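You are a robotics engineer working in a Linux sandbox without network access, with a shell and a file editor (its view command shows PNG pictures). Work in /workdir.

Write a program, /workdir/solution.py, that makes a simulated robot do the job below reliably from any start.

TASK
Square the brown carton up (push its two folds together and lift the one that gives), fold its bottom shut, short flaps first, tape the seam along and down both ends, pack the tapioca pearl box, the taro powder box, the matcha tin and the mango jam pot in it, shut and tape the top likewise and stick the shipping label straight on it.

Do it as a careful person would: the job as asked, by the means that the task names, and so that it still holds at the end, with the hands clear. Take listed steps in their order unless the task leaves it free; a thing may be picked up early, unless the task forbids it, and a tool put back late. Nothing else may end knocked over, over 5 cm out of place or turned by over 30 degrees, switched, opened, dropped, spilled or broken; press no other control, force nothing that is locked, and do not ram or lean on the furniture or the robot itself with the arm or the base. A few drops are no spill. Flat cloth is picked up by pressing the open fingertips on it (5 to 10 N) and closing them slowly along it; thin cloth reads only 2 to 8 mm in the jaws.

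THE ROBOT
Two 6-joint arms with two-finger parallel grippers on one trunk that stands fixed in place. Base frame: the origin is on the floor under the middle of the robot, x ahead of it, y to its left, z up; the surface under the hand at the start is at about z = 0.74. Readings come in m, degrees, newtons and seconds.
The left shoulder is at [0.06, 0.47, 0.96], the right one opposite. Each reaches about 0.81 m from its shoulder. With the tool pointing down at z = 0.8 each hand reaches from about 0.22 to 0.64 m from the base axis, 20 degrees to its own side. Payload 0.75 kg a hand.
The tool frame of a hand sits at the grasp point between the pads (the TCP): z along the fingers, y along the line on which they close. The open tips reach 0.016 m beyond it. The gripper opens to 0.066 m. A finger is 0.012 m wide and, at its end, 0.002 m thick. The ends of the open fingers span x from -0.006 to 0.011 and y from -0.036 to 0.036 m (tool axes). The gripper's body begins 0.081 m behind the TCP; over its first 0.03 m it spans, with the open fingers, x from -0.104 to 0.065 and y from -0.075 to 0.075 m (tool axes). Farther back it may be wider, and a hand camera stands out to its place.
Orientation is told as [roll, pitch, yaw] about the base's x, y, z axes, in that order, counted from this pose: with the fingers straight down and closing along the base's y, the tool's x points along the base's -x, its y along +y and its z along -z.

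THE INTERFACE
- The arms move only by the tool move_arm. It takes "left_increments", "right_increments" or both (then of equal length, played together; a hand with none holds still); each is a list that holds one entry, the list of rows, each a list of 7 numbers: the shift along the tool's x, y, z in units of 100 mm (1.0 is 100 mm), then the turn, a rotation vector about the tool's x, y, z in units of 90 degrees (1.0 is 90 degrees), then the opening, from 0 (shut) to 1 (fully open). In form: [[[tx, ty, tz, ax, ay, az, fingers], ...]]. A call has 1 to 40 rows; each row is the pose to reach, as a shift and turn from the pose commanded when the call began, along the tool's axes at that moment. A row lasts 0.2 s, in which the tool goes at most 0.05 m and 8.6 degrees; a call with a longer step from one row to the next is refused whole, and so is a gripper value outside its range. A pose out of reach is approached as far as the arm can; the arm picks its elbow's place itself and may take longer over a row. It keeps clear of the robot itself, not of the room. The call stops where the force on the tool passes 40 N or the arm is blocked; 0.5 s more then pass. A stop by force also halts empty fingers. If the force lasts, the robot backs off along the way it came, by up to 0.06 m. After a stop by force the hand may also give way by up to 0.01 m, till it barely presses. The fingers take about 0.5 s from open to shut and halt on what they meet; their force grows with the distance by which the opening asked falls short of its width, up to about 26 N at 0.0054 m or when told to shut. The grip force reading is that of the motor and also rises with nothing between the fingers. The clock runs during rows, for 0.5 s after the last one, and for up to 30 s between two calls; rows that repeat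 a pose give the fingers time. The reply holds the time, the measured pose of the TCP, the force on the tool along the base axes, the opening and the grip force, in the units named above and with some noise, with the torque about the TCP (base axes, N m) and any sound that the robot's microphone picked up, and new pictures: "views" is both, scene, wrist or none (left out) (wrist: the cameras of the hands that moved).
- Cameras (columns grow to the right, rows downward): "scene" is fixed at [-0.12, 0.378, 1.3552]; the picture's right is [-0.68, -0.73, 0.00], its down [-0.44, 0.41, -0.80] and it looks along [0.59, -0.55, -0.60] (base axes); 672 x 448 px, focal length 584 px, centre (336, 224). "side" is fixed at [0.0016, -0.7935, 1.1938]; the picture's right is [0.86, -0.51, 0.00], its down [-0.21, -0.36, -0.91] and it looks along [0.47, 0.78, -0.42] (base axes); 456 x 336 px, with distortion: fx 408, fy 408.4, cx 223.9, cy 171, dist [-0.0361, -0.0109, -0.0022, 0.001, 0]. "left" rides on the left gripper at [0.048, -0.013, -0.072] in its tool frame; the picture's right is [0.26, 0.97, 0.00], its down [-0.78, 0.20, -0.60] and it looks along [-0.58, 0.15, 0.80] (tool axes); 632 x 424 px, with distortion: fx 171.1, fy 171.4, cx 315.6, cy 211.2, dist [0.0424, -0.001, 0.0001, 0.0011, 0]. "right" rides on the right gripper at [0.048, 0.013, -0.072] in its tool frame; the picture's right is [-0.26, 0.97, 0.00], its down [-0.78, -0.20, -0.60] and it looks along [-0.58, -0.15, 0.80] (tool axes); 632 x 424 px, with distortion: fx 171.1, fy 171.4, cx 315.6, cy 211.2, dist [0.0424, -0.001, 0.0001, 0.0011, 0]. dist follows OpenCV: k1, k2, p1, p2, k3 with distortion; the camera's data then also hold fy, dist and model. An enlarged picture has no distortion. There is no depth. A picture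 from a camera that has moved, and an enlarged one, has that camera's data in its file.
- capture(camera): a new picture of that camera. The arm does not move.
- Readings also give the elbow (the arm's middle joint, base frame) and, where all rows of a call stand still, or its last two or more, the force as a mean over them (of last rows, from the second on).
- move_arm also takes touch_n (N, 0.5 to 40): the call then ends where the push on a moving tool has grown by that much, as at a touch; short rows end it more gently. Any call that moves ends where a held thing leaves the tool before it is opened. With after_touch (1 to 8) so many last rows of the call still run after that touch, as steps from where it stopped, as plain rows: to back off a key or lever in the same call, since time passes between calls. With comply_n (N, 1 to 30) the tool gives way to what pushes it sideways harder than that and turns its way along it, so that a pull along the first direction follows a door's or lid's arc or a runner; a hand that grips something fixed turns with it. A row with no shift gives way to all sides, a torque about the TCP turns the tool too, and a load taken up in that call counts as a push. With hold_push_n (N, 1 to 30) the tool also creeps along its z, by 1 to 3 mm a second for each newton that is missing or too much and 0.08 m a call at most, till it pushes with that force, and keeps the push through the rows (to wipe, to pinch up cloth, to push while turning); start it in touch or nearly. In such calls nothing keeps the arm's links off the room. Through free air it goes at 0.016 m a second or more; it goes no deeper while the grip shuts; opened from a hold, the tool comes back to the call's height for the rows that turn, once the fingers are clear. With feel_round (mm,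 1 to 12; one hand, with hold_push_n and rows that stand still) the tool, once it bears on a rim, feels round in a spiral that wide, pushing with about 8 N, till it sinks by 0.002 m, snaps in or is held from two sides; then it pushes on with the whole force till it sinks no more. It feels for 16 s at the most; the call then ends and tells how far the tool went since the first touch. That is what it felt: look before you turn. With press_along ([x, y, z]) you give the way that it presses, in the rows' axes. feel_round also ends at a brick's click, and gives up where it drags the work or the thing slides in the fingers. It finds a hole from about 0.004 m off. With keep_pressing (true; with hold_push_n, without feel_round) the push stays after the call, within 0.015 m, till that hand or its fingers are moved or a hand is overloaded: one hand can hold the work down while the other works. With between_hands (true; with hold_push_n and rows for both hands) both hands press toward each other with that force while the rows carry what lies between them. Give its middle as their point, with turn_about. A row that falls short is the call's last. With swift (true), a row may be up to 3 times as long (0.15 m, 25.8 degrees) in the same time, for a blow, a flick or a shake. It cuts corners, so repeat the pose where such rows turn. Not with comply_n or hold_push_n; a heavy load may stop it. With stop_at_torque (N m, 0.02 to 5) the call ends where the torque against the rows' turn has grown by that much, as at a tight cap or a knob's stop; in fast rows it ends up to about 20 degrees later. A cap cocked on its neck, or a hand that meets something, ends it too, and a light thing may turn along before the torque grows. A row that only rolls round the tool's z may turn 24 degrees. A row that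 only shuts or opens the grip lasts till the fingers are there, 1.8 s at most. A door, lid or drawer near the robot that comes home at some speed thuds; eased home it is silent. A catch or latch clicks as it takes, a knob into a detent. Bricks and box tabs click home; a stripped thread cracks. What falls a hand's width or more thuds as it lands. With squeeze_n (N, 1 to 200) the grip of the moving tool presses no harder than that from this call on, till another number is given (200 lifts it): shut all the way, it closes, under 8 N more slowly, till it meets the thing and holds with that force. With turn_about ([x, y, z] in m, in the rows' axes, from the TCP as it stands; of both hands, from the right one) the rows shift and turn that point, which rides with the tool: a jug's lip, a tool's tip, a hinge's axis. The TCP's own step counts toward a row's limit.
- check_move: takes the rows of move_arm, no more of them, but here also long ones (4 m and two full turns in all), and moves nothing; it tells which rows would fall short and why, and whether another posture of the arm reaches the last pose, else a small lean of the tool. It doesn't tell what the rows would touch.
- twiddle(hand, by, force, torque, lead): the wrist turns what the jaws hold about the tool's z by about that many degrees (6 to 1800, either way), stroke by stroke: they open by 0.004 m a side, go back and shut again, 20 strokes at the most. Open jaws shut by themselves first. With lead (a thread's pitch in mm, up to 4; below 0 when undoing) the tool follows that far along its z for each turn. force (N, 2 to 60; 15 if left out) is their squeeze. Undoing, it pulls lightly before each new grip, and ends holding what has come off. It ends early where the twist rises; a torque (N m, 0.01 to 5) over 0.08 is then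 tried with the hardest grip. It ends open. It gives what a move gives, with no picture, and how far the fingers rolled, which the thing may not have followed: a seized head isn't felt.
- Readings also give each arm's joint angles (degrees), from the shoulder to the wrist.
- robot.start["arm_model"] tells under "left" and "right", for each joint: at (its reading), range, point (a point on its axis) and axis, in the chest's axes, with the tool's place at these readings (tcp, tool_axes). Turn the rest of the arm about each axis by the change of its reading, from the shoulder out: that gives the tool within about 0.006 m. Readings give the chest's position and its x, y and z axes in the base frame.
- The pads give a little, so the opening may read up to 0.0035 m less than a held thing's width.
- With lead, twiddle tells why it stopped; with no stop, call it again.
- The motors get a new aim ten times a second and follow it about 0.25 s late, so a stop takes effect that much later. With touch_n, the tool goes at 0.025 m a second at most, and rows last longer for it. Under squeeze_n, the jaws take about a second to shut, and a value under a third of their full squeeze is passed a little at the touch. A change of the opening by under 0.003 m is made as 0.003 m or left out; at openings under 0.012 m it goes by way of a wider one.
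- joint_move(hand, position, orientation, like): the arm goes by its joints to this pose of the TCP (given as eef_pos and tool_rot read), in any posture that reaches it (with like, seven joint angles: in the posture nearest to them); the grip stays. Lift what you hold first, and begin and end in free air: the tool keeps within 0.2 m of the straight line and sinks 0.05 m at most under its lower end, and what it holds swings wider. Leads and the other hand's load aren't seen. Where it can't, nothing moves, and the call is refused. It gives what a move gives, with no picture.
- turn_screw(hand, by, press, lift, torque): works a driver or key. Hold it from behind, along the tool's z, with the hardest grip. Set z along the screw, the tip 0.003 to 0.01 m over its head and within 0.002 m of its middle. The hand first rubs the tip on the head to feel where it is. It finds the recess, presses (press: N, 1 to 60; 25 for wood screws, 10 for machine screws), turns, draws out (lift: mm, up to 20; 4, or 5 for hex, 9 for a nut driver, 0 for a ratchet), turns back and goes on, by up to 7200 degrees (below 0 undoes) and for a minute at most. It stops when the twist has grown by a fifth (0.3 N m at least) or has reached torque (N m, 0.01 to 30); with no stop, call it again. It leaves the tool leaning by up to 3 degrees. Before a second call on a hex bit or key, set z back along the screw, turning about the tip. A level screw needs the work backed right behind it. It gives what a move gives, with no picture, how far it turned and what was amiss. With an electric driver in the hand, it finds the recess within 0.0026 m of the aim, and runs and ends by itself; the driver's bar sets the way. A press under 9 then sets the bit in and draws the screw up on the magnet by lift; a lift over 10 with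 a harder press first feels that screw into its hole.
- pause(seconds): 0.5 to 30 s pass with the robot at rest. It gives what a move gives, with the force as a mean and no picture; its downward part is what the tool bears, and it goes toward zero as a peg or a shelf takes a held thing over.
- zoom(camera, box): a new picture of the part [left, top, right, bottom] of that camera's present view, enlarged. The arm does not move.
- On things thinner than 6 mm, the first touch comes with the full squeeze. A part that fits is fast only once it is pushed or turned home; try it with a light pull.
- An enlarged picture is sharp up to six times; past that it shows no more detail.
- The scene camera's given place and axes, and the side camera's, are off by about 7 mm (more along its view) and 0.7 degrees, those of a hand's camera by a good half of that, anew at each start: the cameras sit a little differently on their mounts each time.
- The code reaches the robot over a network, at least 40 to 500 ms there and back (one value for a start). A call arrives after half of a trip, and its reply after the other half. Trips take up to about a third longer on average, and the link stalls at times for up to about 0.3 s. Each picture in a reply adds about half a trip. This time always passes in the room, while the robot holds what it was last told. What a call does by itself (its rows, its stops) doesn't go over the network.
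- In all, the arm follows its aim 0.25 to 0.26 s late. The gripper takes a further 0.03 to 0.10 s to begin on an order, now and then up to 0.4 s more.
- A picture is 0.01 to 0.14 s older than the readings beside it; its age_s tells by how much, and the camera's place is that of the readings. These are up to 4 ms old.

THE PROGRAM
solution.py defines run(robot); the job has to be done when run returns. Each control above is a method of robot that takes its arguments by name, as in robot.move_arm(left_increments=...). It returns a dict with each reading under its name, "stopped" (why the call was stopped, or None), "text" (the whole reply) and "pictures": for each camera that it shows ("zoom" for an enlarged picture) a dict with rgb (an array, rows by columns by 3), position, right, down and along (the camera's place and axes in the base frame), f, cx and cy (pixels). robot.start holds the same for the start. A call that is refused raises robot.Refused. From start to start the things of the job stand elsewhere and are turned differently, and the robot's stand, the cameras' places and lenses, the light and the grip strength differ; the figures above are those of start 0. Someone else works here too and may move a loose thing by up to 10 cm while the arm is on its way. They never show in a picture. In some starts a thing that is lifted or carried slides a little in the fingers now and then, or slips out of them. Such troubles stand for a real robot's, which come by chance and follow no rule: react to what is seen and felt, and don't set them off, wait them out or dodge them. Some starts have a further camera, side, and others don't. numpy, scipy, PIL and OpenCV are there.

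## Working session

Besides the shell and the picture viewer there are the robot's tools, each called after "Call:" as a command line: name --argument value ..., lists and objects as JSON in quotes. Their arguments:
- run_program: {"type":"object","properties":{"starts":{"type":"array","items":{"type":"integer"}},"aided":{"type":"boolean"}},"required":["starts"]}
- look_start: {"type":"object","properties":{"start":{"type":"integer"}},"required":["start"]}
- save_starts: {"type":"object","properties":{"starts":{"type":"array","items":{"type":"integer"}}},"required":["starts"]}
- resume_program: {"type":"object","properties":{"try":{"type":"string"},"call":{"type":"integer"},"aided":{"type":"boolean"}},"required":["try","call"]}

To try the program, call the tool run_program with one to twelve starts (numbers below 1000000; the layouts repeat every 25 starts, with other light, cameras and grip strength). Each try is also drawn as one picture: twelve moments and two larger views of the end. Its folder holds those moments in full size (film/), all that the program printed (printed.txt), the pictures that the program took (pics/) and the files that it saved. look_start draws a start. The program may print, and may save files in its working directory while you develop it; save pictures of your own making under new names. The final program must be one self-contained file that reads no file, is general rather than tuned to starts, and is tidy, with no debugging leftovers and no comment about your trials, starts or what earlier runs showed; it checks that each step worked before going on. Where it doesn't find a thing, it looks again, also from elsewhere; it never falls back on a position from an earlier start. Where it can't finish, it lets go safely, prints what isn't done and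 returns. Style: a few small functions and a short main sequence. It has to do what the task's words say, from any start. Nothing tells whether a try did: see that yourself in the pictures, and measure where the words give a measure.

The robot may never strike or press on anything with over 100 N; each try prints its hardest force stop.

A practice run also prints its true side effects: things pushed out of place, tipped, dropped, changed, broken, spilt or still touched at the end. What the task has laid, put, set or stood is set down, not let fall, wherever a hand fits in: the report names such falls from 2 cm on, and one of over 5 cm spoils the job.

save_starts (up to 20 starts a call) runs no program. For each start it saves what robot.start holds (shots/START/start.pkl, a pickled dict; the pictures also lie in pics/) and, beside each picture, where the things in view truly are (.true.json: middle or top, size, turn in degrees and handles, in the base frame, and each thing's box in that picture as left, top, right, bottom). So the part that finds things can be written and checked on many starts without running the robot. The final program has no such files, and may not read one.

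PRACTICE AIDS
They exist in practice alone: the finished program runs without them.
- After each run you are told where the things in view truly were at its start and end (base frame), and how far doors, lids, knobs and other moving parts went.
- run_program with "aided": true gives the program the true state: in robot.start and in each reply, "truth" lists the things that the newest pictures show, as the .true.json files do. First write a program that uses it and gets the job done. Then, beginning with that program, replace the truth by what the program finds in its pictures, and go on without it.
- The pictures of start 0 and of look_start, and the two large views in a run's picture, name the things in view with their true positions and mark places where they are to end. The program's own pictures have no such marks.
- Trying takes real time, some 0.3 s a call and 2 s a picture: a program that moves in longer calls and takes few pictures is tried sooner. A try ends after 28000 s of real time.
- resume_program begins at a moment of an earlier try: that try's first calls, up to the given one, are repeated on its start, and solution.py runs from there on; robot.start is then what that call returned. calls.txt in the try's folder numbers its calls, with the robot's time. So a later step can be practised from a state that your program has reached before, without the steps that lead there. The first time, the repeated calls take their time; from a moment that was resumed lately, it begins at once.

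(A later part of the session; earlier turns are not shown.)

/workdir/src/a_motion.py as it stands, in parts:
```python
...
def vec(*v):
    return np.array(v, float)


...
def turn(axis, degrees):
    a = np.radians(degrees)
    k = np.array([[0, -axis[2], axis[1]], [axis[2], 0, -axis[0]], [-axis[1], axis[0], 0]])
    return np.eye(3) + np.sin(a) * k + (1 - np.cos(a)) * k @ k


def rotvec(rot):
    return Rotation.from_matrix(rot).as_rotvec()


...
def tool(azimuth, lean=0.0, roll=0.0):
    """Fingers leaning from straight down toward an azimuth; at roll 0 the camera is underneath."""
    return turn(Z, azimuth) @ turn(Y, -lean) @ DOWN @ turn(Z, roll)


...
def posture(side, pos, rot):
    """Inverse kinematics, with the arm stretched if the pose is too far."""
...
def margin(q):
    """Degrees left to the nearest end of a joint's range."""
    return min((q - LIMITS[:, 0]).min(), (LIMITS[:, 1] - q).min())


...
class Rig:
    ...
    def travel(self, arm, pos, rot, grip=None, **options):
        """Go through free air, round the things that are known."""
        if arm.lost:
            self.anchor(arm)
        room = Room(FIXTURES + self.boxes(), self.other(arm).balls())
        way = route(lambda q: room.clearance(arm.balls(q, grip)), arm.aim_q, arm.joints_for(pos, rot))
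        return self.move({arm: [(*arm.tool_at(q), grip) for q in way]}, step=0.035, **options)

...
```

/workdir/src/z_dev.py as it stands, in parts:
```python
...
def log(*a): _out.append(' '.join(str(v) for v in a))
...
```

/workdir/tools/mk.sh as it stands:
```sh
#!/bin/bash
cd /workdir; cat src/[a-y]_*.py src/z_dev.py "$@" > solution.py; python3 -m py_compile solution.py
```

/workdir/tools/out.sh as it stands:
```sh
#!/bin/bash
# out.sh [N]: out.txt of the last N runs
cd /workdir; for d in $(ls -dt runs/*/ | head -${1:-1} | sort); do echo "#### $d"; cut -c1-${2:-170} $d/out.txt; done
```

```bash
cd /workdir && cat > exp/k2.py <<'E'
def main(rig):
    R=[]; rng=np.random.default_rng(1); arm=rig.left
    rig.travel(arm,vec(.3,.12,.97),tool(-90,10,0),1)
    def inc(p,r):
        pos,rot=arm.sent; return [*(rot.T@(p-pos)*10).tolist(),*(rotvec(rot.T@r)*2/np.pi).tolist(),1.0]
    while len(R)<700:
        sw=rng.choice([0,15,-15,25,-25]); le=rng.choice([0,15,30,45]); ro=rng.choice([0,180]); az=rng.uniform(-150,30)
        p=vec(rng.uniform(.19,.3),rng.uniform(.05,.25),.77); r=turn(Z,az)@turn(X,sw)@tool(0,le,ro)
        q=posture('left',p,r)
        if margin(q)<8 or abs(q[5]-arm.q[5])>150: continue
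        t=rig.robot.check_move(left_increments=[[inc(vec(.33,p[1],.95),r),inc(p+vec(.07,0,.0),r),inc(p,r)]])['text']
        R.append((p,r,q,t))
    pickle.dump(R,open('checks.pkl','wb'))
    log(R[0][-1]); log(R[1][-1]); log(sum('body' in r[-1] for r in R))
E
tools/mk.sh exp/k2.py
```

```text
(no output)
```

Call:
run_program --starts '[2]' --aided true

```text
start 2: the program ran to its end; ended at 186 s after 701 calls; force stops 0; side effects: none; picture: runs/097_start2/film.png
truly, at the start (base frame, m): brown carton middle [0.365, -0.142, 0.742], turned -70.0 degrees; tapioca pearl box middle [0.346, 0.15, 0.76], turned 42.0 degrees; brown carton inside top [0.323, -0.158, 0.828], turned -70.0 degrees; taro powder box middle [0.224, 0.114, 0.758], turned -103.0 degrees; matcha tin middle [0.457, 0.06, 0.76], turned -95.0 degrees; mango jam pot middle [0.294, 0.315, 0.76], turned 16.0 degrees; shipping label middle [0.582, 0.11, 0.815], turned -108.0 degrees; brown carton left bottom flap middle [0.268, -0.141, 0.749], turned to 0.0 degrees (shut 90.0, open 0.0); brown carton left wall middle [0.353, -0.109, 0.749], turned to 2.0 degrees (shut 90.0, open 0.0); brown carton front bottom flap middle [0.277, -0.175, 0.742], turned to 0.0 degrees (shut 90.0, open 0.0); brown carton left top flap middle [0.437, -0.078, 0.749], turned to 0.0 degrees (shut 90.0, open 0.0); label feeder middle [0.607, 0.102, 0.777], turned -108.0 degrees; brown carton front top flap middle [0.453, -0.109, 0.742], turned to 0.0 degrees (shut 90.0, open 0.0); brown carton back bottom flap middle [0.336, -0.334, 0.752], turned to 0.0 degrees (shut 90.0, open 0.0); brown carton back wall middle [0.424, -0.301, 0.752], turned to 178.0 degrees (shut 90.0, open 0.0); brown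 carton back top flap middle [0.512, -0.269, 0.752], turned to 0.0 degrees (shut 90.0, open 0.0)
truly, at the end (base frame, m): brown carton middle [0.365, -0.142, 0.742], turned -70.0 degrees; tapioca pearl box middle [0.346, 0.15, 0.76], turned 42.0 degrees; brown carton inside top [0.323, -0.158, 0.828], turned -70.0 degrees; taro powder box middle [0.224, 0.114, 0.758], turned -103.0 degrees; matcha tin middle [0.457, 0.06, 0.76], turned -95.0 degrees; mango jam pot middle [0.294, 0.315, 0.76], turned 16.0 degrees; shipping label middle [0.582, 0.11, 0.815], turned -108.0 degrees; brown carton left wall middle [0.353, -0.109, 0.749], turned to 2.0 degrees (shut 90.0, open 0.0); brown carton left bottom flap middle [0.268, -0.141, 0.749], turned to 0.0 degrees (shut 90.0, open 0.0); brown carton left top flap middle [0.437, -0.078, 0.749], turned to 0.0 degrees (shut 90.0, open 0.0); brown carton front bottom flap middle [0.277, -0.175, 0.742], turned to 0.0 degrees (shut 90.0, open 0.0); brown carton front top flap middle [0.453, -0.109, 0.742], turned to 0.0 degrees (shut 90.0, open 0.0); label feeder middle [0.607, 0.102, 0.777], turned -108.0 degrees; brown carton back bottom flap middle [0.336, -0.334, 0.752], turned to 0.0 degrees (shut 90.0, open 0.0); brown carton back wall middle [0.424, -0.301, 0.752], turned to 178.0 degrees (shut 90.0, open 0.0); brown carton back top flap middle [0.512, -0.269, 0.752], turned to 0.0 degrees (shut 90.0, open 0.0)
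truly, parts that move: brown carton left bottom flap turns from 90 (shut) to 0 (open) degrees: 0 at the start, 0 to 0 on the way, 0 at the end; brown carton left wall turns from 90 (shut) to 0 (open) degrees: 2 at the start, 2 to 2 on the way, 2 at the end; brown carton front bottom flap turns from 90 (shut) to 0 (open) degrees: 0 at the start, 0 to 0 on the way, 0 at the end; brown carton left top flap turns from 90 (shut) to 0 (open) degrees: 0 at the start, 0 to 0 on the way, 0 at the end; brown carton front top flap turns from 90 (shut) to 0 (open) degrees: 0 at the start, 0 to 0 on the way, 0 at the end; brown carton back bottom flap turns from 90 (shut) to 0 (open) degrees: 0 at the start, 0 to 0 on the way, 0 at the end; brown carton back wall turns from 90 (shut) to 0 (open) degrees: 178 at the start, 178 to 178 on the way, 178 at the end; brown carton back top flap turns from 90 (shut) to 0 (open) degrees: 0 at the start, 0 to 0 on the way, 0 at the end
```

```bash
cd /workdir && tools/out.sh 1 330
```

```text
#### runs/097_start2/
every row is in reach
left hand would fall short: row 2, 3 (row 2: joint 6 at its end (1 is at the shoulder); short by 0.08 m and 0.0 degrees; no clear posture reaches the last pose from here)
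324
```

```bash
cd /workdir && wc -l src/*.py && cat src/a_motion.py
```

```text
  359 src/a_motion.py
  212 src/b_camera.py
  125 src/c_model.py
  146 src/c_search.py
  239 src/d_square.py
  105 src/e_flaps.py
  134 src/f_goods.py
  136 src/g_tape.py
   47 src/h_label.py
  130 src/i_main.py
   80 src/z_dev.py
 1713 total
import re
from contextlib import suppress
from itertools import product

import cv2
import numpy as np
from scipy.ndimage import (binary_closing, binary_opening, distance_transform_edt, gaussian_filter1d,
                           map_coordinates, uniform_filter1d)
from scipy.spatial.transform import Rotation

X, Y, Z = np.eye(3)
TABLE = 0.74
DOWN = np.diag([-1.0, 1.0, -1.0])       # fingers straight down, closing along y
TIP = 0.016                             # from the grasp point to the fingertips
OPEN = 0.066


class Failed(Exception):
    """A step did not work."""


# ---------------------------------------------------------------- geometry

def vec(*v):
    return np.array(v, float)


def unit(v):
    return np.asarray(v, float) / np.linalg.norm(v)


def wrap(degrees, period=360):
    return (degrees + period / 2) % period - period / 2


def turn(axis, degrees):
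    a = np.radians(degrees)
    k = np.array([[0, -axis[2], axis[1]], [axis[2], 0, -axis[0]], [-axis[1], axis[0], 0]])
    return np.eye(3) + np.sin(a) * k + (1 - np.cos(a)) * k @ k


def rotvec(rot):
    return Rotation.from_matrix(rot).as_rotvec()


def rotmat(v):
    return Rotation.from_rotvec(v).as_matrix()


def heading(v):
    return np.degrees(np.arctan2(v[1], v[0]))


def level(azimuth):
    return turn(Z, azimuth)[:, 0]


def tool(azimuth, lean=0.0, roll=0.0):
    """Fingers leaning from straight down toward an azimuth; at roll 0 the camera is underneath."""
    return turn(Z, azimuth) @ turn(Y, -lean) @ DOWN @ turn(Z, roll)


def between(starts, ends, step):
    """Even steps from each start pose to its end pose; a radian of turn counts as 0.25 m."""
    legs = [(p0, r0, p1 - p0, rotvec(r1 @ r0.T)) for (p0, r0), (p1, r1) in zip(starts, ends)]
    length = max(max(np.linalg.norm(shift), 0.25 * np.linalg.norm(spin)) for *_, shift, spin in legs)
    count = max(1, int(np.ceil(length / step)))
    return [[(pos + t * shift, rotmat(t * spin) @ rot) for pos, rot, shift, spin in legs]
            for t in np.arange(1, count + 1) / count]


# ---------------------------------------------------------------- arms

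SHOULDER = {'left': vec(0.06, 0.47, 0.96), 'right': vec(0.06, -0.47, 0.96)}
UPPER, KINK, FORE, HAND = 0.3059, 11.31, 0.3, 0.1997
LIMITS = np.array([[-175, 175], [-104, 70], [20, 178], [-175, 175], [5, 126], [-175, 175]])
FLANGE = np.array([[0, 0, 1], [0, 1, 0], [-1, 0, 0.0]])
DROOP = vec(0, 0.15, 0.09, 0.2, 0.2, 0)             # degrees per N m of the arm's weight
STIFFNESS = vec(1.2, 5.5, 5.5, 1.2, 1.2, 0.15)       # N m per degree
FRICTION = vec(0.14, 0.8, 0.5, 0.3, 0.3, 0.2)       # degrees by which a joint stops short
LEVERS = np.radians([0.3, 0.3, 0.25, 0.15, 0.15, 0.15])     # metres of travel per degree, roughly
GRIPPER = [(0, -0.055, -0.085, 0.026), (0, 0, -0.09, 0.034), (0, 0.055, -0.085, 0.026), (0.05, 0, -0.075, 0.022),
           (-0.085, 0, -0.105, 0.032), (-0.045, 0, -0.125, 0.025), (0, 0, -0.14, 0.036)]
FINGER = [(0.002, 0.009, 0.007), (0.007, -0.012, 0.012), (0.015, -0.042, 0.02)]


def chain(side, q):
    """Forward kinematics: points and axes of the joints, and the tool's position and axes."""
    s = -1 if side == 'left' else 1
    waist = turn(Z, s * q[0])
    elbow = SHOULDER[side] + UPPER * (waist @ turn(Y, q[1] + KINK))[:, 2]
    fore = waist @ turn(Y, q[1] + q[2] - 90) @ turn(X, s * q[3])
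    wrist = elbow + FORE * fore[:, 0]
    hand = fore @ turn(Y, q[4]) @ turn(X, s * q[5])
    points = np.array([SHOULDER[side], SHOULDER[side], elbow, wrist, wrist, wrist])
    axes = np.array([s * Z, waist[:, 1], waist[:, 1], s * fore[:, 0], fore[:, 1], s * hand[:, 0]])
    return points, axes, wrist + HAND * hand[:, 0], hand @ FLANGE


def posture(side, pos, rot):
    """Inverse kinematics, with the arm stretched if the pose is too far."""
    s = -1 if side == 'left' else 1
    w = pos - HAND * rot[:, 2] - SHOULDER[side]
    d = np.clip(np.linalg.norm(w), 0.02, UPPER + FORE)
    lift = np.arccos(min(1, (UPPER ** 2 + d * d - FORE ** 2) / (2 * UPPER * d)))
    q1 = np.degrees(np.arctan2(np.hypot(w[0], w[1]), w[2]) - lift) - KINK
    q2 = np.degrees(np.arccos(min(1, (d * d - UPPER ** 2 - FORE ** 2) / (2 * UPPER * FORE)))) + KINK
    m = (turn(Z, heading(w)) @ turn(Y, q1 + q2 - 90)).T @ rot @ FLANGE.T
    q3, q4, q5 = np.degrees([np.arctan2(m[1, 0], -m[2, 0]), np.arccos(np.clip(m[0, 0], -1, 1)),
                             np.arctan2(m[0, 1], m[0, 2])])
    return vec(s * heading(w), q1, q2, s * q3, q4, s * q5)


def margin(q):
    """Degrees left to the nearest end of a joint's range."""
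    return min((q - LIMITS[:, 0]).min(), (LIMITS[:, 1] - q).min())


def weight_torques(side, q):
    points, axes, _, rot = chain(side, q)
    shoulder, elbow, wrist = points[1:4]
    masses = [(0.8, 0.3 * shoulder + 0.7 * elbow, 1), (0.73, 0.38 * elbow + 0.62 * wrist, 2),
              (0.87, wrist + 0.1 * rot[:, 2] - 0.017 * rot[:, 0], 5)]
    return sum((np.cross(c - points, -9.8 * m * Z) * axes).sum(1) * (np.arange(6) <= last)
               for m, c, last in masses)


def balls(side, q, width, load=()):
    """The forearm, the hand and its load as balls: rows of x, y, z, radius."""
    points, _, pos, rot = chain(side, q)
    fingers = [(0, s * (width / 2 + out), z, r) for s in (-1, 1) for out, z, r in FINGER]
    hand = np.array(GRIPPER + fingers + list(load))
    hand[:, :3] = pos + hand[:, :3] @ rot.T
    return np.vstack([hand, np.column_stack([np.linspace(points[2], points[3], 7), np.full(7, 0.04)])])


def box(centre, axes, size):
    return np.asarray(centre, float), axes, np.asarray(size) / 2


FIXTURES = [box((0.5, 0, TABLE - 0.1), np.eye(3), (2, 3, 0.2)),         # the table
            box((0, 0, 0.66), np.eye(3), (0.34, 1.24, 0.38)),           # the robot's stand
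            box((0.9, -0.2, 0.88), np.eye(3), (0.4, 0.7, 0.28))]        # the back of the table, with the leaflet
NOTHING = np.array([[9.0, 9, 9, 0]])


class Room:
    """Boxes and balls to keep clear of."""

    def __init__(self, boxes, others=NOTHING):
        self.centres, self.axes, self.halves = map(np.array, zip(*boxes))
        self.others = others

    def clearance(self, own):
        over = np.abs(np.einsum('bkj,kji->bki', own[:, None, :3] - self.centres, self.axes)) - self.halves
        to_boxes = np.linalg.norm(np.maximum(over, 0), axis=2) + np.minimum(over.max(2), 0)
        to_others = np.linalg.norm(own[:, None, :3] - self.others[:, :3], axis=2) - self.others[:, 3]
        return (np.minimum(to_boxes.min(1), to_others.min(1)) - own[:, 3]).min()


def route(clearance, start, goal):
    """Joint angles along a short way that keeps clear, by way of up to two random postures."""
    def steps(corners):
        return np.vstack([np.linspace(a, b, 2 + int(np.abs(b - a) @ LEVERS / 0.035))[1:]
                          for a, b in zip(corners, corners[1:])])

    def free(way):
        ends = [(start, clearance(start)), (goal, clearance(goal))]
        return all(clearance(q) > min(0.03, *(c - 0.003 + 0.15 * np.abs(q - end) @ LEVERS for end, c in ends))
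                   for q in way[random.permutation(len(way))])

    if margin(goal) < 0:
        raise Failed('a pose is out of reach')
    random = np.random.default_rng(0)
    if free(steps([start, goal])):
        return steps([start, goal])
    for spread in (8, 14, 20, 30, 45):
        ways = []
        for count in (1, 2) * 120:
            vias = [start + (goal - start) * t + spread * (random.normal(size=6) - vec(0, 0.7, 0.3, 0, 0, 0))
                    for t in np.sort(random.random(count))]
            if min(map(margin, vias)) > 8:
                ways.append(steps([start, *vias, goal]))
        for way in sorted(ways, key=len):
            if free(way):
                return way
    raise Failed('there is no free way for an arm')


class Arm:
    """One arm. Its poses are true poses: the joints' offsets, droop and friction are allowed for."""

    def __init__(self, side, reading):
        self.side = side
        self.base = np.zeros(3)             # true minus given place of its shoulder, in mm
        self.offset = np.zeros(6)           # true minus read joint angles
        self.mount = np.zeros(6)            # true minus given camera pose: mm and degrees in the tool's axes
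        self.table = None                   # the table's colour in its camera
        self.slack = np.zeros(6)            # the way in which each joint moved last
        self.unload()
        self.read(reading)
        self.grip = 1.0
        self.lost = False                   # whether the pose last commanded is uncertain
        self.restart()

    def unload(self):
        self.load = []                      # balls round the thing in the hand
        self.weight = 0.0, np.zeros(3)      # its weight and its middle, in the tool's axes
        self.point = TIP * Z                # where the tool pushes, in its own axes
        self.source = None                  # the pose at which the thing was picked up

    def read(self, reading):
        self.q = np.delete(reading[self.side + '_joint angles'], 2)
        self.width = reading[self.side + '_width']
        self.force = np.array(reading[self.side + '_wrist_force'])

    def tool_at(self, q):
        pos, rot = chain(self.side, q)[2:]
        return pos + self.base / 1000, rot

    def joints_for(self, pos, rot):
        return posture(self.side, pos - self.base / 1000, rot)

    def pose(self):
        return self.tool_at(self.q + self.offset)

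    def tips(self):
        pos, rot = self.pose()
        return pos + TIP * rot[:, 2]

    def trail(self):
        """How far the tool is from its aim."""
        return np.linalg.norm(self.pose()[0] - self.aim[0])

    def balls(self, q=None, grip=None):
        own = balls(self.side, self.aim_q if q is None else q, max(self.width, OPEN * (grip or 0)), self.load)
        return own + np.r_[self.base / 1000, 0]

    def restart(self):
        """Go on from where the arm is."""
        self.push = np.zeros(3)             # the force that the tool is to exert
        self.aim = self.pose()
        self.aim_q = self.q + self.offset
        self.sent = self.command(self.aim_q)

    def command(self, q):
        points, axes, pos, rot = chain(self.side, q)
        weight, middle = self.weight
        torques = sum((np.cross(pos + rot @ at - points, force) * axes).sum(1)
                      for at, force in ((self.point, self.push), (middle, weight * Z)))
        motor = (q - self.offset - DROOP * weight_torques(self.side, q) + FRICTION * self.slack
                 + torques / STIFFNESS)
        return chain(self.side, motor)[2:]

    def advance(self, pos, rot):
        """Make a pose the aim and give the command that leads there."""
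        q = self.joints_for(pos, rot)
        self.slack = np.clip(self.slack + wrap(q - self.aim_q) / 0.4, -1, 1)
        self.aim, self.aim_q = (pos, rot), q
        return self.command(q)


class Rig:
    """The robot: moves its arms and takes pictures."""

    def __init__(self, robot):
        self.robot = robot
        self.left, self.right = Arm('left', robot.start), Arm('right', robot.start)
        self.arms = self.left, self.right
        self.places = {}                    # name: where it was seen last
        self.things = {}                    # name: boxes that the arms keep clear of
        self.packed = []                    # the goods that are in the carton
        self.spare = None                   # a map of the room that there is on the table

    def call(self, name, **arguments):
        reply = getattr(self.robot, name)(**arguments)
        if 'left_width' in reply:
            self.left.read(reply)
            self.right.read(reply)
        return reply

    @staticmethod
    def heard(reply, sound):
        return sum(line.count(sound) for line in reply['text'].splitlines() if line.startswith('heard'))

    def other(self, arm):
        return self.left if arm is self.right else self.right

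    def boxes(self, *without):
        return [b for name, boxes in self.things.items() if name not in without for b in boxes]

    def ease(self, arm, poses, *without):
        """From 0 to 1, how well the arm can take these poses; below 0 it can't."""
        postures = [arm.joints_for(*pose[:2]) for pose in poses]
        joints = (min(map(margin, postures)) - 3) / 25
        if joints < 0:
            return joints
        room = Room(FIXTURES[1:2] + self.boxes(*without))
        return min(1, joints, room.clearance(arm.balls(postures[0], 1)) / 0.015)

    def anchor(self, arm):
        """Moves are told relative to the last command; one absolute move makes that command known again."""
        pos, rot = arm.sent
        try:
            self.call('joint_move', hand=arm.side, position=pos.tolist(), like=np.insert(arm.q, 2, 0).tolist(),
                      orientation=Rotation.from_matrix(rot @ DOWN.T).as_euler('xyz', degrees=True).tolist())
            arm.lost = False
        except self.robot.Refused:
            pass

    def travel(self, arm, pos, rot, grip=None, **options):
        """Go through free air, round the things that are known."""
        if arm.lost:
            self.anchor(arm)
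        room = Room(FIXTURES + self.boxes(), self.other(arm).balls())
        way = route(lambda q: room.clearance(arm.balls(q, grip)), arm.aim_q, arm.joints_for(pos, rot))
        return self.move({arm: [(*arm.tool_at(q), grip) for q in way]}, step=0.035, **options)

    def move(self, paths, step=0.025, **options):
        """Follow {arm: [(position, axes, opening), ...]}; None keeps a value. Gives the last reply."""
        arms = list(paths)
        rows = [[arm.sent + (arm.grip,) for arm in arms]]
        for goals in zip(*paths.values()):
            ends = []
            for arm, (pos, rot, grip) in zip(arms, goals):
                ends.append((arm.aim[0] if pos is None else pos, arm.aim[1] if rot is None else rot))
                arm.grip = arm.grip if grip is None else grip
            for poses in between([arm.aim for arm in arms], ends, step):
                commands = [arm.advance(*pose) for arm, pose in zip(arms, poses)]
                rows += [[pose + (arm.grip,) for arm, pose in zip(arms, part)]
                         for part in between([row[:2] for row in rows[-1]], commands, 0.035)]
        for first in range(1, len(rows), 40):
            increments = {}
            for arm, part in zip(arms, zip(*rows[first:first + 40])):
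                pos, rot = arm.sent
                increments[arm.side + '_increments'] = [[
                    [*(rot.T @ (p - pos) * 10).tolist(), *(rotvec(rot.T @ r) * 2 / np.pi).tolist(), float(g)]
                    for p, r, g in part]]
                arm.sent = part[-1][:2]
            reply = self.call('move_arm', **increments, **options)
            self.judge(reply)
        return reply

    def judge(self, reply):
        short = [(float(m), float(d)) for m, d in re.findall(r'short by ([\d.]+) m and ([\d.]+) deg', reply['text'])]
        for arm in self.arms:
            arm.lost |= bool(reply['stopped'] or short)
            if reply['stopped']:
                arm.restart()
                arm.sent = chain(arm.side, arm.q)[2:]
        if reply['stopped'] or any(m > 0.012 or d > 8 for m, d in short):
            raise Failed('an arm was stopped' if reply['stopped'] else 'a pose is out of reach')

    def go(self, arm, pos=None, rot=None, grip=None, **options):
        return self.move({arm: [(pos, rot, grip)]}, **options)

    def release(self, arms, opening, lift):
        self.move({arm: [(None, None, opening)] for arm in arms})
        self.move({arm: [(arm.aim[0] + lift * Z, None, None)] for arm in arms})
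```

```bash
cd /workdir && cat src/b_camera.py src/c_model.py
```

```text
# ---------------------------------------------------------------- cameras

PIXEL = 1 / 171                         # radians
CELL = 0.004
AREA = (0.16, 0.76), (-0.78, 0.5)       # the part of the table on which things may be
ARM_ERRORS = {'base': vec(5, 2.5, 2.5), 'offset': vec(1, 0.5, 0.5, 3, 2, 3), 'mount': vec(3, 3, 4, 0.4, 0.4, 0.4)}
COLOURS = {                             # log red/green, log blue/green and log green, against the table's
    'black': ((0.11, 0.1, -1.6), (0.15, 0.15, 0.35)),
    'table': ((0, 0, -0.15), (0.05, 0.055, 0.45)),
    'card': ((0.33, -0.21, -0.3), (0.06, 0.07, 0.55)),
    'slate': ((0.07, 0.17, -0.7), (0.05, 0.06, 0.3)),
    'white': ((0.13, 0.09, 0.3), (0.045, 0.05, 0.4)),
    'cream': ((0.17, -0.01, 0.3), (0.045, 0.045, 0.45)),
    'purple': ((0.22, 0.33, 0), (0.08, 0.09, 0.6)),
    'green': ((-0.18, -0.5, -0.5), (0.12, 0.2, 0.6)),
    'orange': ((0.53, -0.7, -0.3), (0.09, 0.25, 0.6)),
    'red': ((1.1, 0.03, -0.9), (0.25, 0.15, 0.6)),
}


def project(cam, points):
    d = np.asarray(points) - cam['position']
    depth = np.maximum(d @ cam['along'], 1e-3)
    x, y = d @ cam['right'] / depth, d @ cam['down'] / depth
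    if 'dist' in cam:
        k1, k2, p1, p2, _ = cam['dist']
        r2 = np.minimum(x * x + y * y, 8)
        scale = 1 + k1 * r2 + k2 * r2 * r2
        x, y = (x * scale + 2 * p1 * x * y + p2 * (r2 + 2 * x * x),
                y * scale + p1 * (r2 + 2 * y * y) + 2 * p2 * x * y)
    return np.stack([cam['f'] * x + cam['cx'], cam.get('fy', cam['f']) * y + cam['cy']], -1)


class View:
    """A picture from a hand's camera, with each pixel sorted by its colour."""

    def __init__(self, arm, picture):
        self.arm, self.q, self.cam = arm, arm.q, dict(picture)
        pos, rot = chain(arm.side, arm.q)[2:]
        self.seat = rot.T @ (picture['position'] - pos)
        self.seat_axes = rot.T @ np.column_stack([picture[key] for key in ('right', 'down', 'along')])
        self.locate()
        self.rgb = picture['rgb'].astype(np.float32)
        r, g, b = np.log(cv2.GaussianBlur(self.rgb, (0, 0), 0.7) + 3).transpose(2, 0, 1)
        self.tones = np.dstack([r - g, b - g, g])
        if arm.table is None:
            tones = self.sample(self.tones, grid((0.27, 0.6), (-0.55, 0.3), TABLE)).reshape(-1, 3)
            tones = tones[tones[:, 2] > np.log(60)]
            green = tones[:, 0] + tones[:, 1] / 2
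            arm.table = np.median(tones[green < np.percentile(green, 35)], axis=0)
        self.tones -= arm.table
        misfit = [np.square((self.tones - np.float32(mean)) / np.float32(spread)) @ np.ones(3, np.float32)
                  for mean, spread in COLOURS.values()]
        self.colours = np.argmin(misfit, axis=0).astype(np.uint8)
        self.colours[np.min(misfit, axis=0) > 16] = len(COLOURS)

    def locate(self):
        pos, rot = self.arm.tool_at(self.q + self.arm.offset)
        self.eye = pos + rot @ (self.seat + self.arm.mount[:3] / 1000)
        self.axes = rot @ rotmat(np.radians(self.arm.mount[3:])) @ self.seat_axes
        self.cam.update(zip(('position', 'right', 'down', 'along'), (self.eye, *self.axes.T)))

    def sample(self, image, points, how=cv2.INTER_NEAREST):
        """The image at these points (rows by columns by 3). What is out of sight is black, like the robot."""
        return cv2.remap(image, project(self.cam, points).astype(np.float32), None, how)

    def weight(self, points):
        """Near views count for more."""
        return (0.4 / np.linalg.norm(points - self.eye, axis=-1)) ** 4


def palette(names):
    return np.array([name in names.split() for name in [*COLOURS, 'other']])


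def grid(xs, ys, z):
    return np.dstack(np.broadcast_arrays(np.arange(*xs, CELL)[:, None], np.arange(*ys, CELL), z))


def hits(eye, points, boxes):
    """For the rays from the eye through the points, whether they meet each of the boxes."""
    centres, axes, halves = boxes
    start = np.einsum('kj,kji->ki', eye - centres, axes)
    way = np.tensordot(points - eye, axes, (-1, 1)) + 1e-12
    middle, half = -start / way, halves / np.abs(way)
    return (middle + half).min(-1) > np.maximum((middle - half).max(-1), 0)


class Model:
    """What a thing looks like. build(numbers) gives its parts: boxes, their colours and the colours round them.
    The numbers are millimetres and degrees; spread tells how far off they may be."""

    def __init__(self, build, numbers, spread, spacing=0.012):
        self.build, self.numbers, self.spread = build, np.array(numbers, float), np.array(spread, float)
        parts = build(self.numbers)
        self.owner = np.repeat(range(len(parts)), [len(part[0]) for part in parts])
        self.inside, self.outside = (np.array([palette(part[k]) for part in parts]) for k in (1, 2))
        counts = (2 * self.boxes(self.numbers)[2] / spacing + 0.5).astype(int)
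        self.marks = np.array([(k, axis, *np.roll(((2 * t + 1) / count - 1, u, v), axis))
                               for (k, axis), count in np.ndenumerate(counts)
                               for t in range(count) for u in (-1, 1) for v in (-1, 1)])
        self.box, self.axis = self.marks[:, :2].T.astype(int)
        self.part = self.owner[self.box]

    def boxes(self, numbers):
        return [np.array(column) for column in zip(*(b for part in self.build(numbers) for b in part[0]))]

    def edges(self, numbers):
        """Marks on the boxes' edges, and the edges' directions."""
        centres, axes, halves = (column[self.box] for column in self.boxes(numbers))
        return (centres + np.einsum('kij,kj->ki', axes, halves * self.marks[:, 2:]),
                axes[np.arange(len(axes)), :, self.axis])


def seek(views, model, yaws):
    """Try the model at every place on the table and keep the one at which its rims show their colours best."""
    here = np.r_[0, 0, 0, model.numbers[3:]]
    (points, ways), (centres, axes, halves) = model.edges(here), model.boxes(here)
    out = np.cross(ways, Z)
    out *= np.sign(((points - centres[model.box]) * out).sum(1))[:, None]
    covered = np.abs(np.einsum('pkj,kji->pki', (points + 0.004 * out)[:, None] - centres, axes)) < halves + 1e-4
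    rim = (np.abs(ways[:, 2]) < 0.1) & ~(covered.all(2) & (model.owner == model.part[:, None])).any(1)
    levels = np.round(points[:, 2] / 0.008)
    layers = []
    for part, height in set(zip(model.part[rim], levels[rim])):
        own = rim & (model.part == part) & (levels == height)
        cells = grid(*AREA, points[own, 2].mean())
        seen = np.array([view.sample(view.colours, cells) for view in views])
        weights = (seen > 0) * np.array([view.weight(cells) for view in views])
        for colours, shift in ((model.inside[part], -0.003), (model.outside[part], 0.005)):
            share = (colours[seen] * weights).sum(0) / (weights.sum(0) + 0.5)
            layers.append((share.astype(np.float32), (points + shift * out)[own],
                           own.sum() / (rim & (model.part == part)).sum(), part * 2 + (shift > 0)))
    best, size = (-1,), int(np.linalg.norm(points[:, :2], axis=1).max() / CELL) + 4
    for yaw in yaws:
        totals = np.zeros((2 * len(model.inside), *share.shape))
        for share, spots, weight, k in layers:
            kernel = np.zeros((2 * size + 1,) * 2, np.float32)
            np.add.at(kernel, tuple(np.round(turn(Z, yaw)[:2] @ spots.T / CELL).astype(int) + size), weight / len(spots))
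            totals[k] += cv2.filter2D(share, -1, kernel, borderType=cv2.BORDER_CONSTANT)
        merit = np.exp(np.log(totals + 0.05).mean(0))
        best = max(best, (merit.max(), *grid(*AREA, 0)[np.unravel_index(merit.argmax(), merit.shape)][:2] * 1000, yaw))
    model.numbers[:3] = best[1:]
    return best[0]


def outline(view, model, reach):
    """Seek the model's outline within so many pixels. Gives the marks found, for each the plane through the
    eye in which it was seen, and how many marks were in sight."""
    boxes, (points, ways) = model.boxes(model.numbers), model.edges(model.numbers)
    rays = points - view.eye
    across = np.cross(rays, ways)
    across *= PIXEL * np.linalg.norm(rays, axis=1)[:, None] / np.linalg.norm(across, axis=1)[:, None]
    across *= np.sign(((points - boxes[0][model.box]) * across).sum(1))[:, None]
    marks = np.arange(len(points))
    for shift in (0.05, 1.5, 3, -1.5):
        met = hits(view.eye, (points + shift * across)[marks], boxes) & (model.owner == model.part[marks, None])
        marks = marks[met.any(1) == (shift < 0)]
    if not len(marks):
        return marks, np.zeros((0, 3)), 0
    steps = np.arange(-reach - 3, reach + 3.1, 0.5)
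    line = points[marks, None] + across[marks, None] * steps[:, None]
    seen = view.sample(view.colours, line)
    inner, outer = (uniform_filter1d(colours[model.part[marks, None], seen] * 1.0, 4)
                    for colours in (model.inside, model.outside))
    merit = inner[:, 2:-10] * outer[:, 11:-1]
    rows, k = np.arange(len(marks)), np.argmax(gaussian_filter1d(merit, 1) - 0.3 * np.abs(steps[6:-6]) / reach, 1)
    rgb = view.sample(view.rgb, line, cv2.INTER_LINEAR)[rows[:, None], k[:, None] + np.arange(13)]
    start, end = rgb[:, :3].mean(1, keepdims=True), rgb[:, -3:].mean(1, keepdims=True)
    contrast = start - end              # mostly one of hue, since a thing's rim is often shaded
    contrast -= 0.9 * start * (contrast * start).sum(2, keepdims=True) / ((start ** 2).sum(2, keepdims=True) + 1)
    share = np.clip(((rgb - end) * contrast).sum(2) / (((start - end) * contrast).sum(2) + 1), -0.2, 1.2)
    shift = steps[k + 6] + (share[:, 2:-2].sum(1) - 4.5) / 2
    planes = np.cross(rays[marks] + across[marks] * shift[:, None], ways[marks]) @ view.axes
    good = merit[rows, k] > 0.5
    return marks[good], planes[good] / np.linalg.norm(planes[good], axis=1)[:, None], (good | (seen > 0).all(1)).sum()


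def fit(views, model, reaches=(8, 4, 2, 2), arms=()):
    """Bring the model's outline onto the pictures; the errors of these arms are found along with it.
    Notes the share of the outline that agrees, and the doubt left in each number."""
    owners = [(model, 'numbers', model.numbers, model.spread)]
    owners += [(arm, key, 0 * spread, spread) for arm in arms for key, spread in ARM_ERRORS.items()]
    guess, spread = (np.concatenate([owner[k] for owner in owners]) for k in (2, 3))

    def misfit(x):
        for (owner, key, *_), part in zip(owners, np.split(x, np.cumsum([len(o[2]) for o in owners]))):
            setattr(owner, key, part)
        for view in views if arms else ():
            view.locate()
        points = model.edges(model.numbers)[0]
        rays = np.vstack([(points[m] - view.eye) @ view.axes for view, m in zip(views, marks)])
        return (rays * np.vstack(planes)).sum(1) / np.linalg.norm(rays, axis=1) / PIXEL

    x = np.concatenate([getattr(owner, key) for owner, key, *_ in owners])
    for reach in reaches:
        marks, planes, counts = zip(*(outline(view, model, reach) for view in views))
        slopes = np.array([misfit(x + 0.01 * step) for step in np.eye(len(x))])
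        errors = misfit(x)
        slopes, change = (slopes - errors).T / 0.01, np.zeros(len(x))
        for scale in np.geomspace(reach, reach / 5, 8):
            weighted = slopes.T / (1 + ((errors + slopes @ change) / scale) ** 2) / (reach / 2) ** 2
            doubt = np.linalg.inv(weighted @ slopes + np.diag(spread ** -2.0))
            change = doubt @ ((guess - x) / spread ** 2 - weighted @ errors)
        x = x + change
        agree = np.split(np.abs(misfit(x)) < 1, np.cumsum([len(m) for m in marks])[:-1])
    model.found = marks, planes
    weights = np.array([view.weight(model.boxes(model.numbers)[0].mean(0)) for view in views])
    model.share = weights @ [a.sum() for a in agree] / (weights @ counts + 1)
    model.doubt = np.sqrt(np.diag(doubt))[:len(model.numbers)]


# ---------------------------------------------------------------- the things

LENGTH, WIDTH, HEIGHT, FLAP, CARD = 0.24, 0.17, 0.1, 0.0865, 0.0035
GOODS = {'tapioca pearl box': (0.095, 0.052, 0.04), 'taro powder box': (0.085, 0.05, 0.036),
         'matcha tin': (0.054, 0.054, 0.041), 'mango jam pot': (0.054, 0.054, 0.041)}
POTS = 'matcha tin', 'mango jam pot'
STRAIGHT, SHORT_FOLDED, SHUT = (0, 0, 0, 0), (82, 0, 82, 0), (90, 90, 90, 90)     # far, left, near, right flap
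STANCES = {                             # the carton's axes, the height of its middle, and its lower flaps
    'lying': (np.column_stack([-Y, Z, -X]), CARD, STRAIGHT),
    'on its flaps': (np.eye(3), 0.137, STRAIGHT),
    'on its end': (turn(Y, -90), 0.1235, SHUT),
    'upright': (np.eye(3), 0.054, SHUT),
}


class Place:
    """A level frame. Poses in it are given by the fingertips."""

    def __init__(self, centre, yaw):
        self.centre, self.yaw, self.axes = np.array(centre, float), yaw, turn(Z, yaw)

    def at(self, *point):
        return self.centre + self.axes @ point

    def shifted(self, *point):
        return Place(self.at(*point), self.yaw)

    def toward(self, other, share):
        return Place(self.centre + (other.centre - self.centre) * share, self.yaw + (other.yaw - self.yaw) * share)

    def near(self, other, metres, degrees):
        return np.linalg.norm(self.centre - other.centre) < metres and abs(self.yaw - other.yaw) < degrees

    def pose(self, tips, rot, grip=None):
        return self.at(*(tips - TIP * rot[:, 2])), self.axes @ rot, grip

    def numbers(self):
        return np.r_[self.centre[:2] * 1000, self.yaw]


def spot(numbers):
    """The place on the table that a model's first three numbers tell."""
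    return Place((numbers[0] / 1000, numbers[1] / 1000, TABLE), numbers[2])


def placed(boxes, origin, axes):
    return [(origin + axes @ centre, axes @ own, half) for centre, own, half in boxes]


def carton_boxes(stance, place, angle, top, bottom):
    """Walls and flaps. The place of a lying carton is the middle of the long wall on which it lies."""
    boxes, short = [], level(angle)
    walls = [(X * LENGTH, short, WIDTH), (short * WIDTH, -X, LENGTH),
             (-X * LENGTH, -short, WIDTH), (-short * WIDTH, X, LENGTH)]
    for k, (across, along, length) in enumerate(walls):
        out = vec(along[1], -along[0], 0)
        middle, hinge = (across + CARD * out) / 2, HEIGHT / 2 + (0.0005 if k % 2 else -0.003)
        boxes.append(box(middle, np.column_stack([along, out, Z]), (length, CARD, 2 * hinge)))
        for side, bend in ((1, top[k]), (-1, bottom[k])):
            axes = turn(along, -side * bend) @ np.column_stack([along, out, side * Z])
            boxes.append(box(middle + side * hinge * Z + axes[:, 2] * FLAP / 2, axes, (length - 0.004, CARD, FLAP)))
    axes, height, _ = STANCES[stance]
    middle = height * Z + (stance == 'lying') * axes @ short * WIDTH / 2
    return placed(boxes, place.at(*middle), place.axes @ axes)


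def carton_model(stance, place, angle=90, top=STRAIGHT):
    """Its numbers are the place, the angle of the corners and the bends of the upper and lower flaps."""
    def build(n):
        return [(carton_boxes(stance, spot(n), n[3], n[4:8], n[8:]), 'card', 'table white cream slate purple green')]
    return Model(build, (*place.numbers(), angle, *top, *STANCES[stance][2]), (20, 20, 10, 10, *[5] * 4, *[2] * 4))


def flat_model(place):
    return Model(lambda n: [(carton_boxes('lying', spot(n), 2, STRAIGHT, STRAIGHT), 'card', 'table')],
                 place.numbers(), (50, 50, 20))


def disc(centre, radius, thickness, count=8):
    size = 2 * radius * 0.995, 2 * radius * np.tan(np.pi / count / 2), thickness
    return [box(centre, turn(Z, a), size) for a in np.arange(count) * 180 / count]


def block(size, colours, middle=(0, 0)):
    return [box((*middle, size[2] / 2), np.eye(3), size)], colours, 'table card'


def pot(colour):
    return [(disc((0, 0, 0.035), 0.027, 0.012), colour, 'table card white cream'),
            (disc((0, 0, 0.0408), 0.0205, 0.0004), 'white cream', colour)]


LOOKS = {                               # each thing's parts, and the yaws at which to seek it
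    'tapioca pearl box': ([block(GOODS['tapioca pearl box'], 'cream white')], range(0, 180, 6)),
    'taro powder box': ([block(GOODS['taro powder box'], 'purple')], range(0, 180, 6)),
    'matcha tin': (pot('green'), [0]),
    'mango jam pot': (pot('orange'), [0]),
    'label': ([([box((0, 0, 0.075), np.eye(3), (0.114, 0.076, 0.0004))], 'white cream', 'slate black table'),
               block((0.118, 0.12, 0.074), 'slate', (0.026, 0))], range(-60, 61, 6)),
    'tape gun': ([([box((0, 0, 0.029), np.eye(3), (0.127, 0.0195, 0.0325))], 'red', 'table card white'),
                  (disc((0.1245, 0.0265, 0.029), 0.0528, 0.053, 12), 'orange', 'table card white'),
                  (disc((0.1245, 0.0265, 0.055), 0.0377, 0.0004, 12), 'red', 'orange')], range(-180, 180, 4)),
}


def thing_model(name, place):
    def build(numbers):
        at = spot(numbers)
        return [(placed(boxes, at.centre + (place.centre[2] - TABLE) * Z, at.axes), *colours)
                for boxes, *colours in LOOKS[name][0]]
    return Model(build, place.numbers(), (20, 20, 20), 0.008)


def solid(name, place):
    """The boxes that a thing fills."""
    if name == 'tape gun':
        boxes = [*LOOKS[name][0][0][0], *disc((0.1245, 0.0265, 0.029), 0.053, 0.058, 4),
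                 box((0.195, -0.018, 0.029), np.eye(3), (0.095, 0.06, 0.058))]
    elif name in POTS:
        boxes = disc((0, 0, 0.0205), 0.027, 0.041, 4)
    else:
        boxes = [b for part in LOOKS[name][0] for b in part[0]]
    return placed(boxes, place.centre, place.axes)
```

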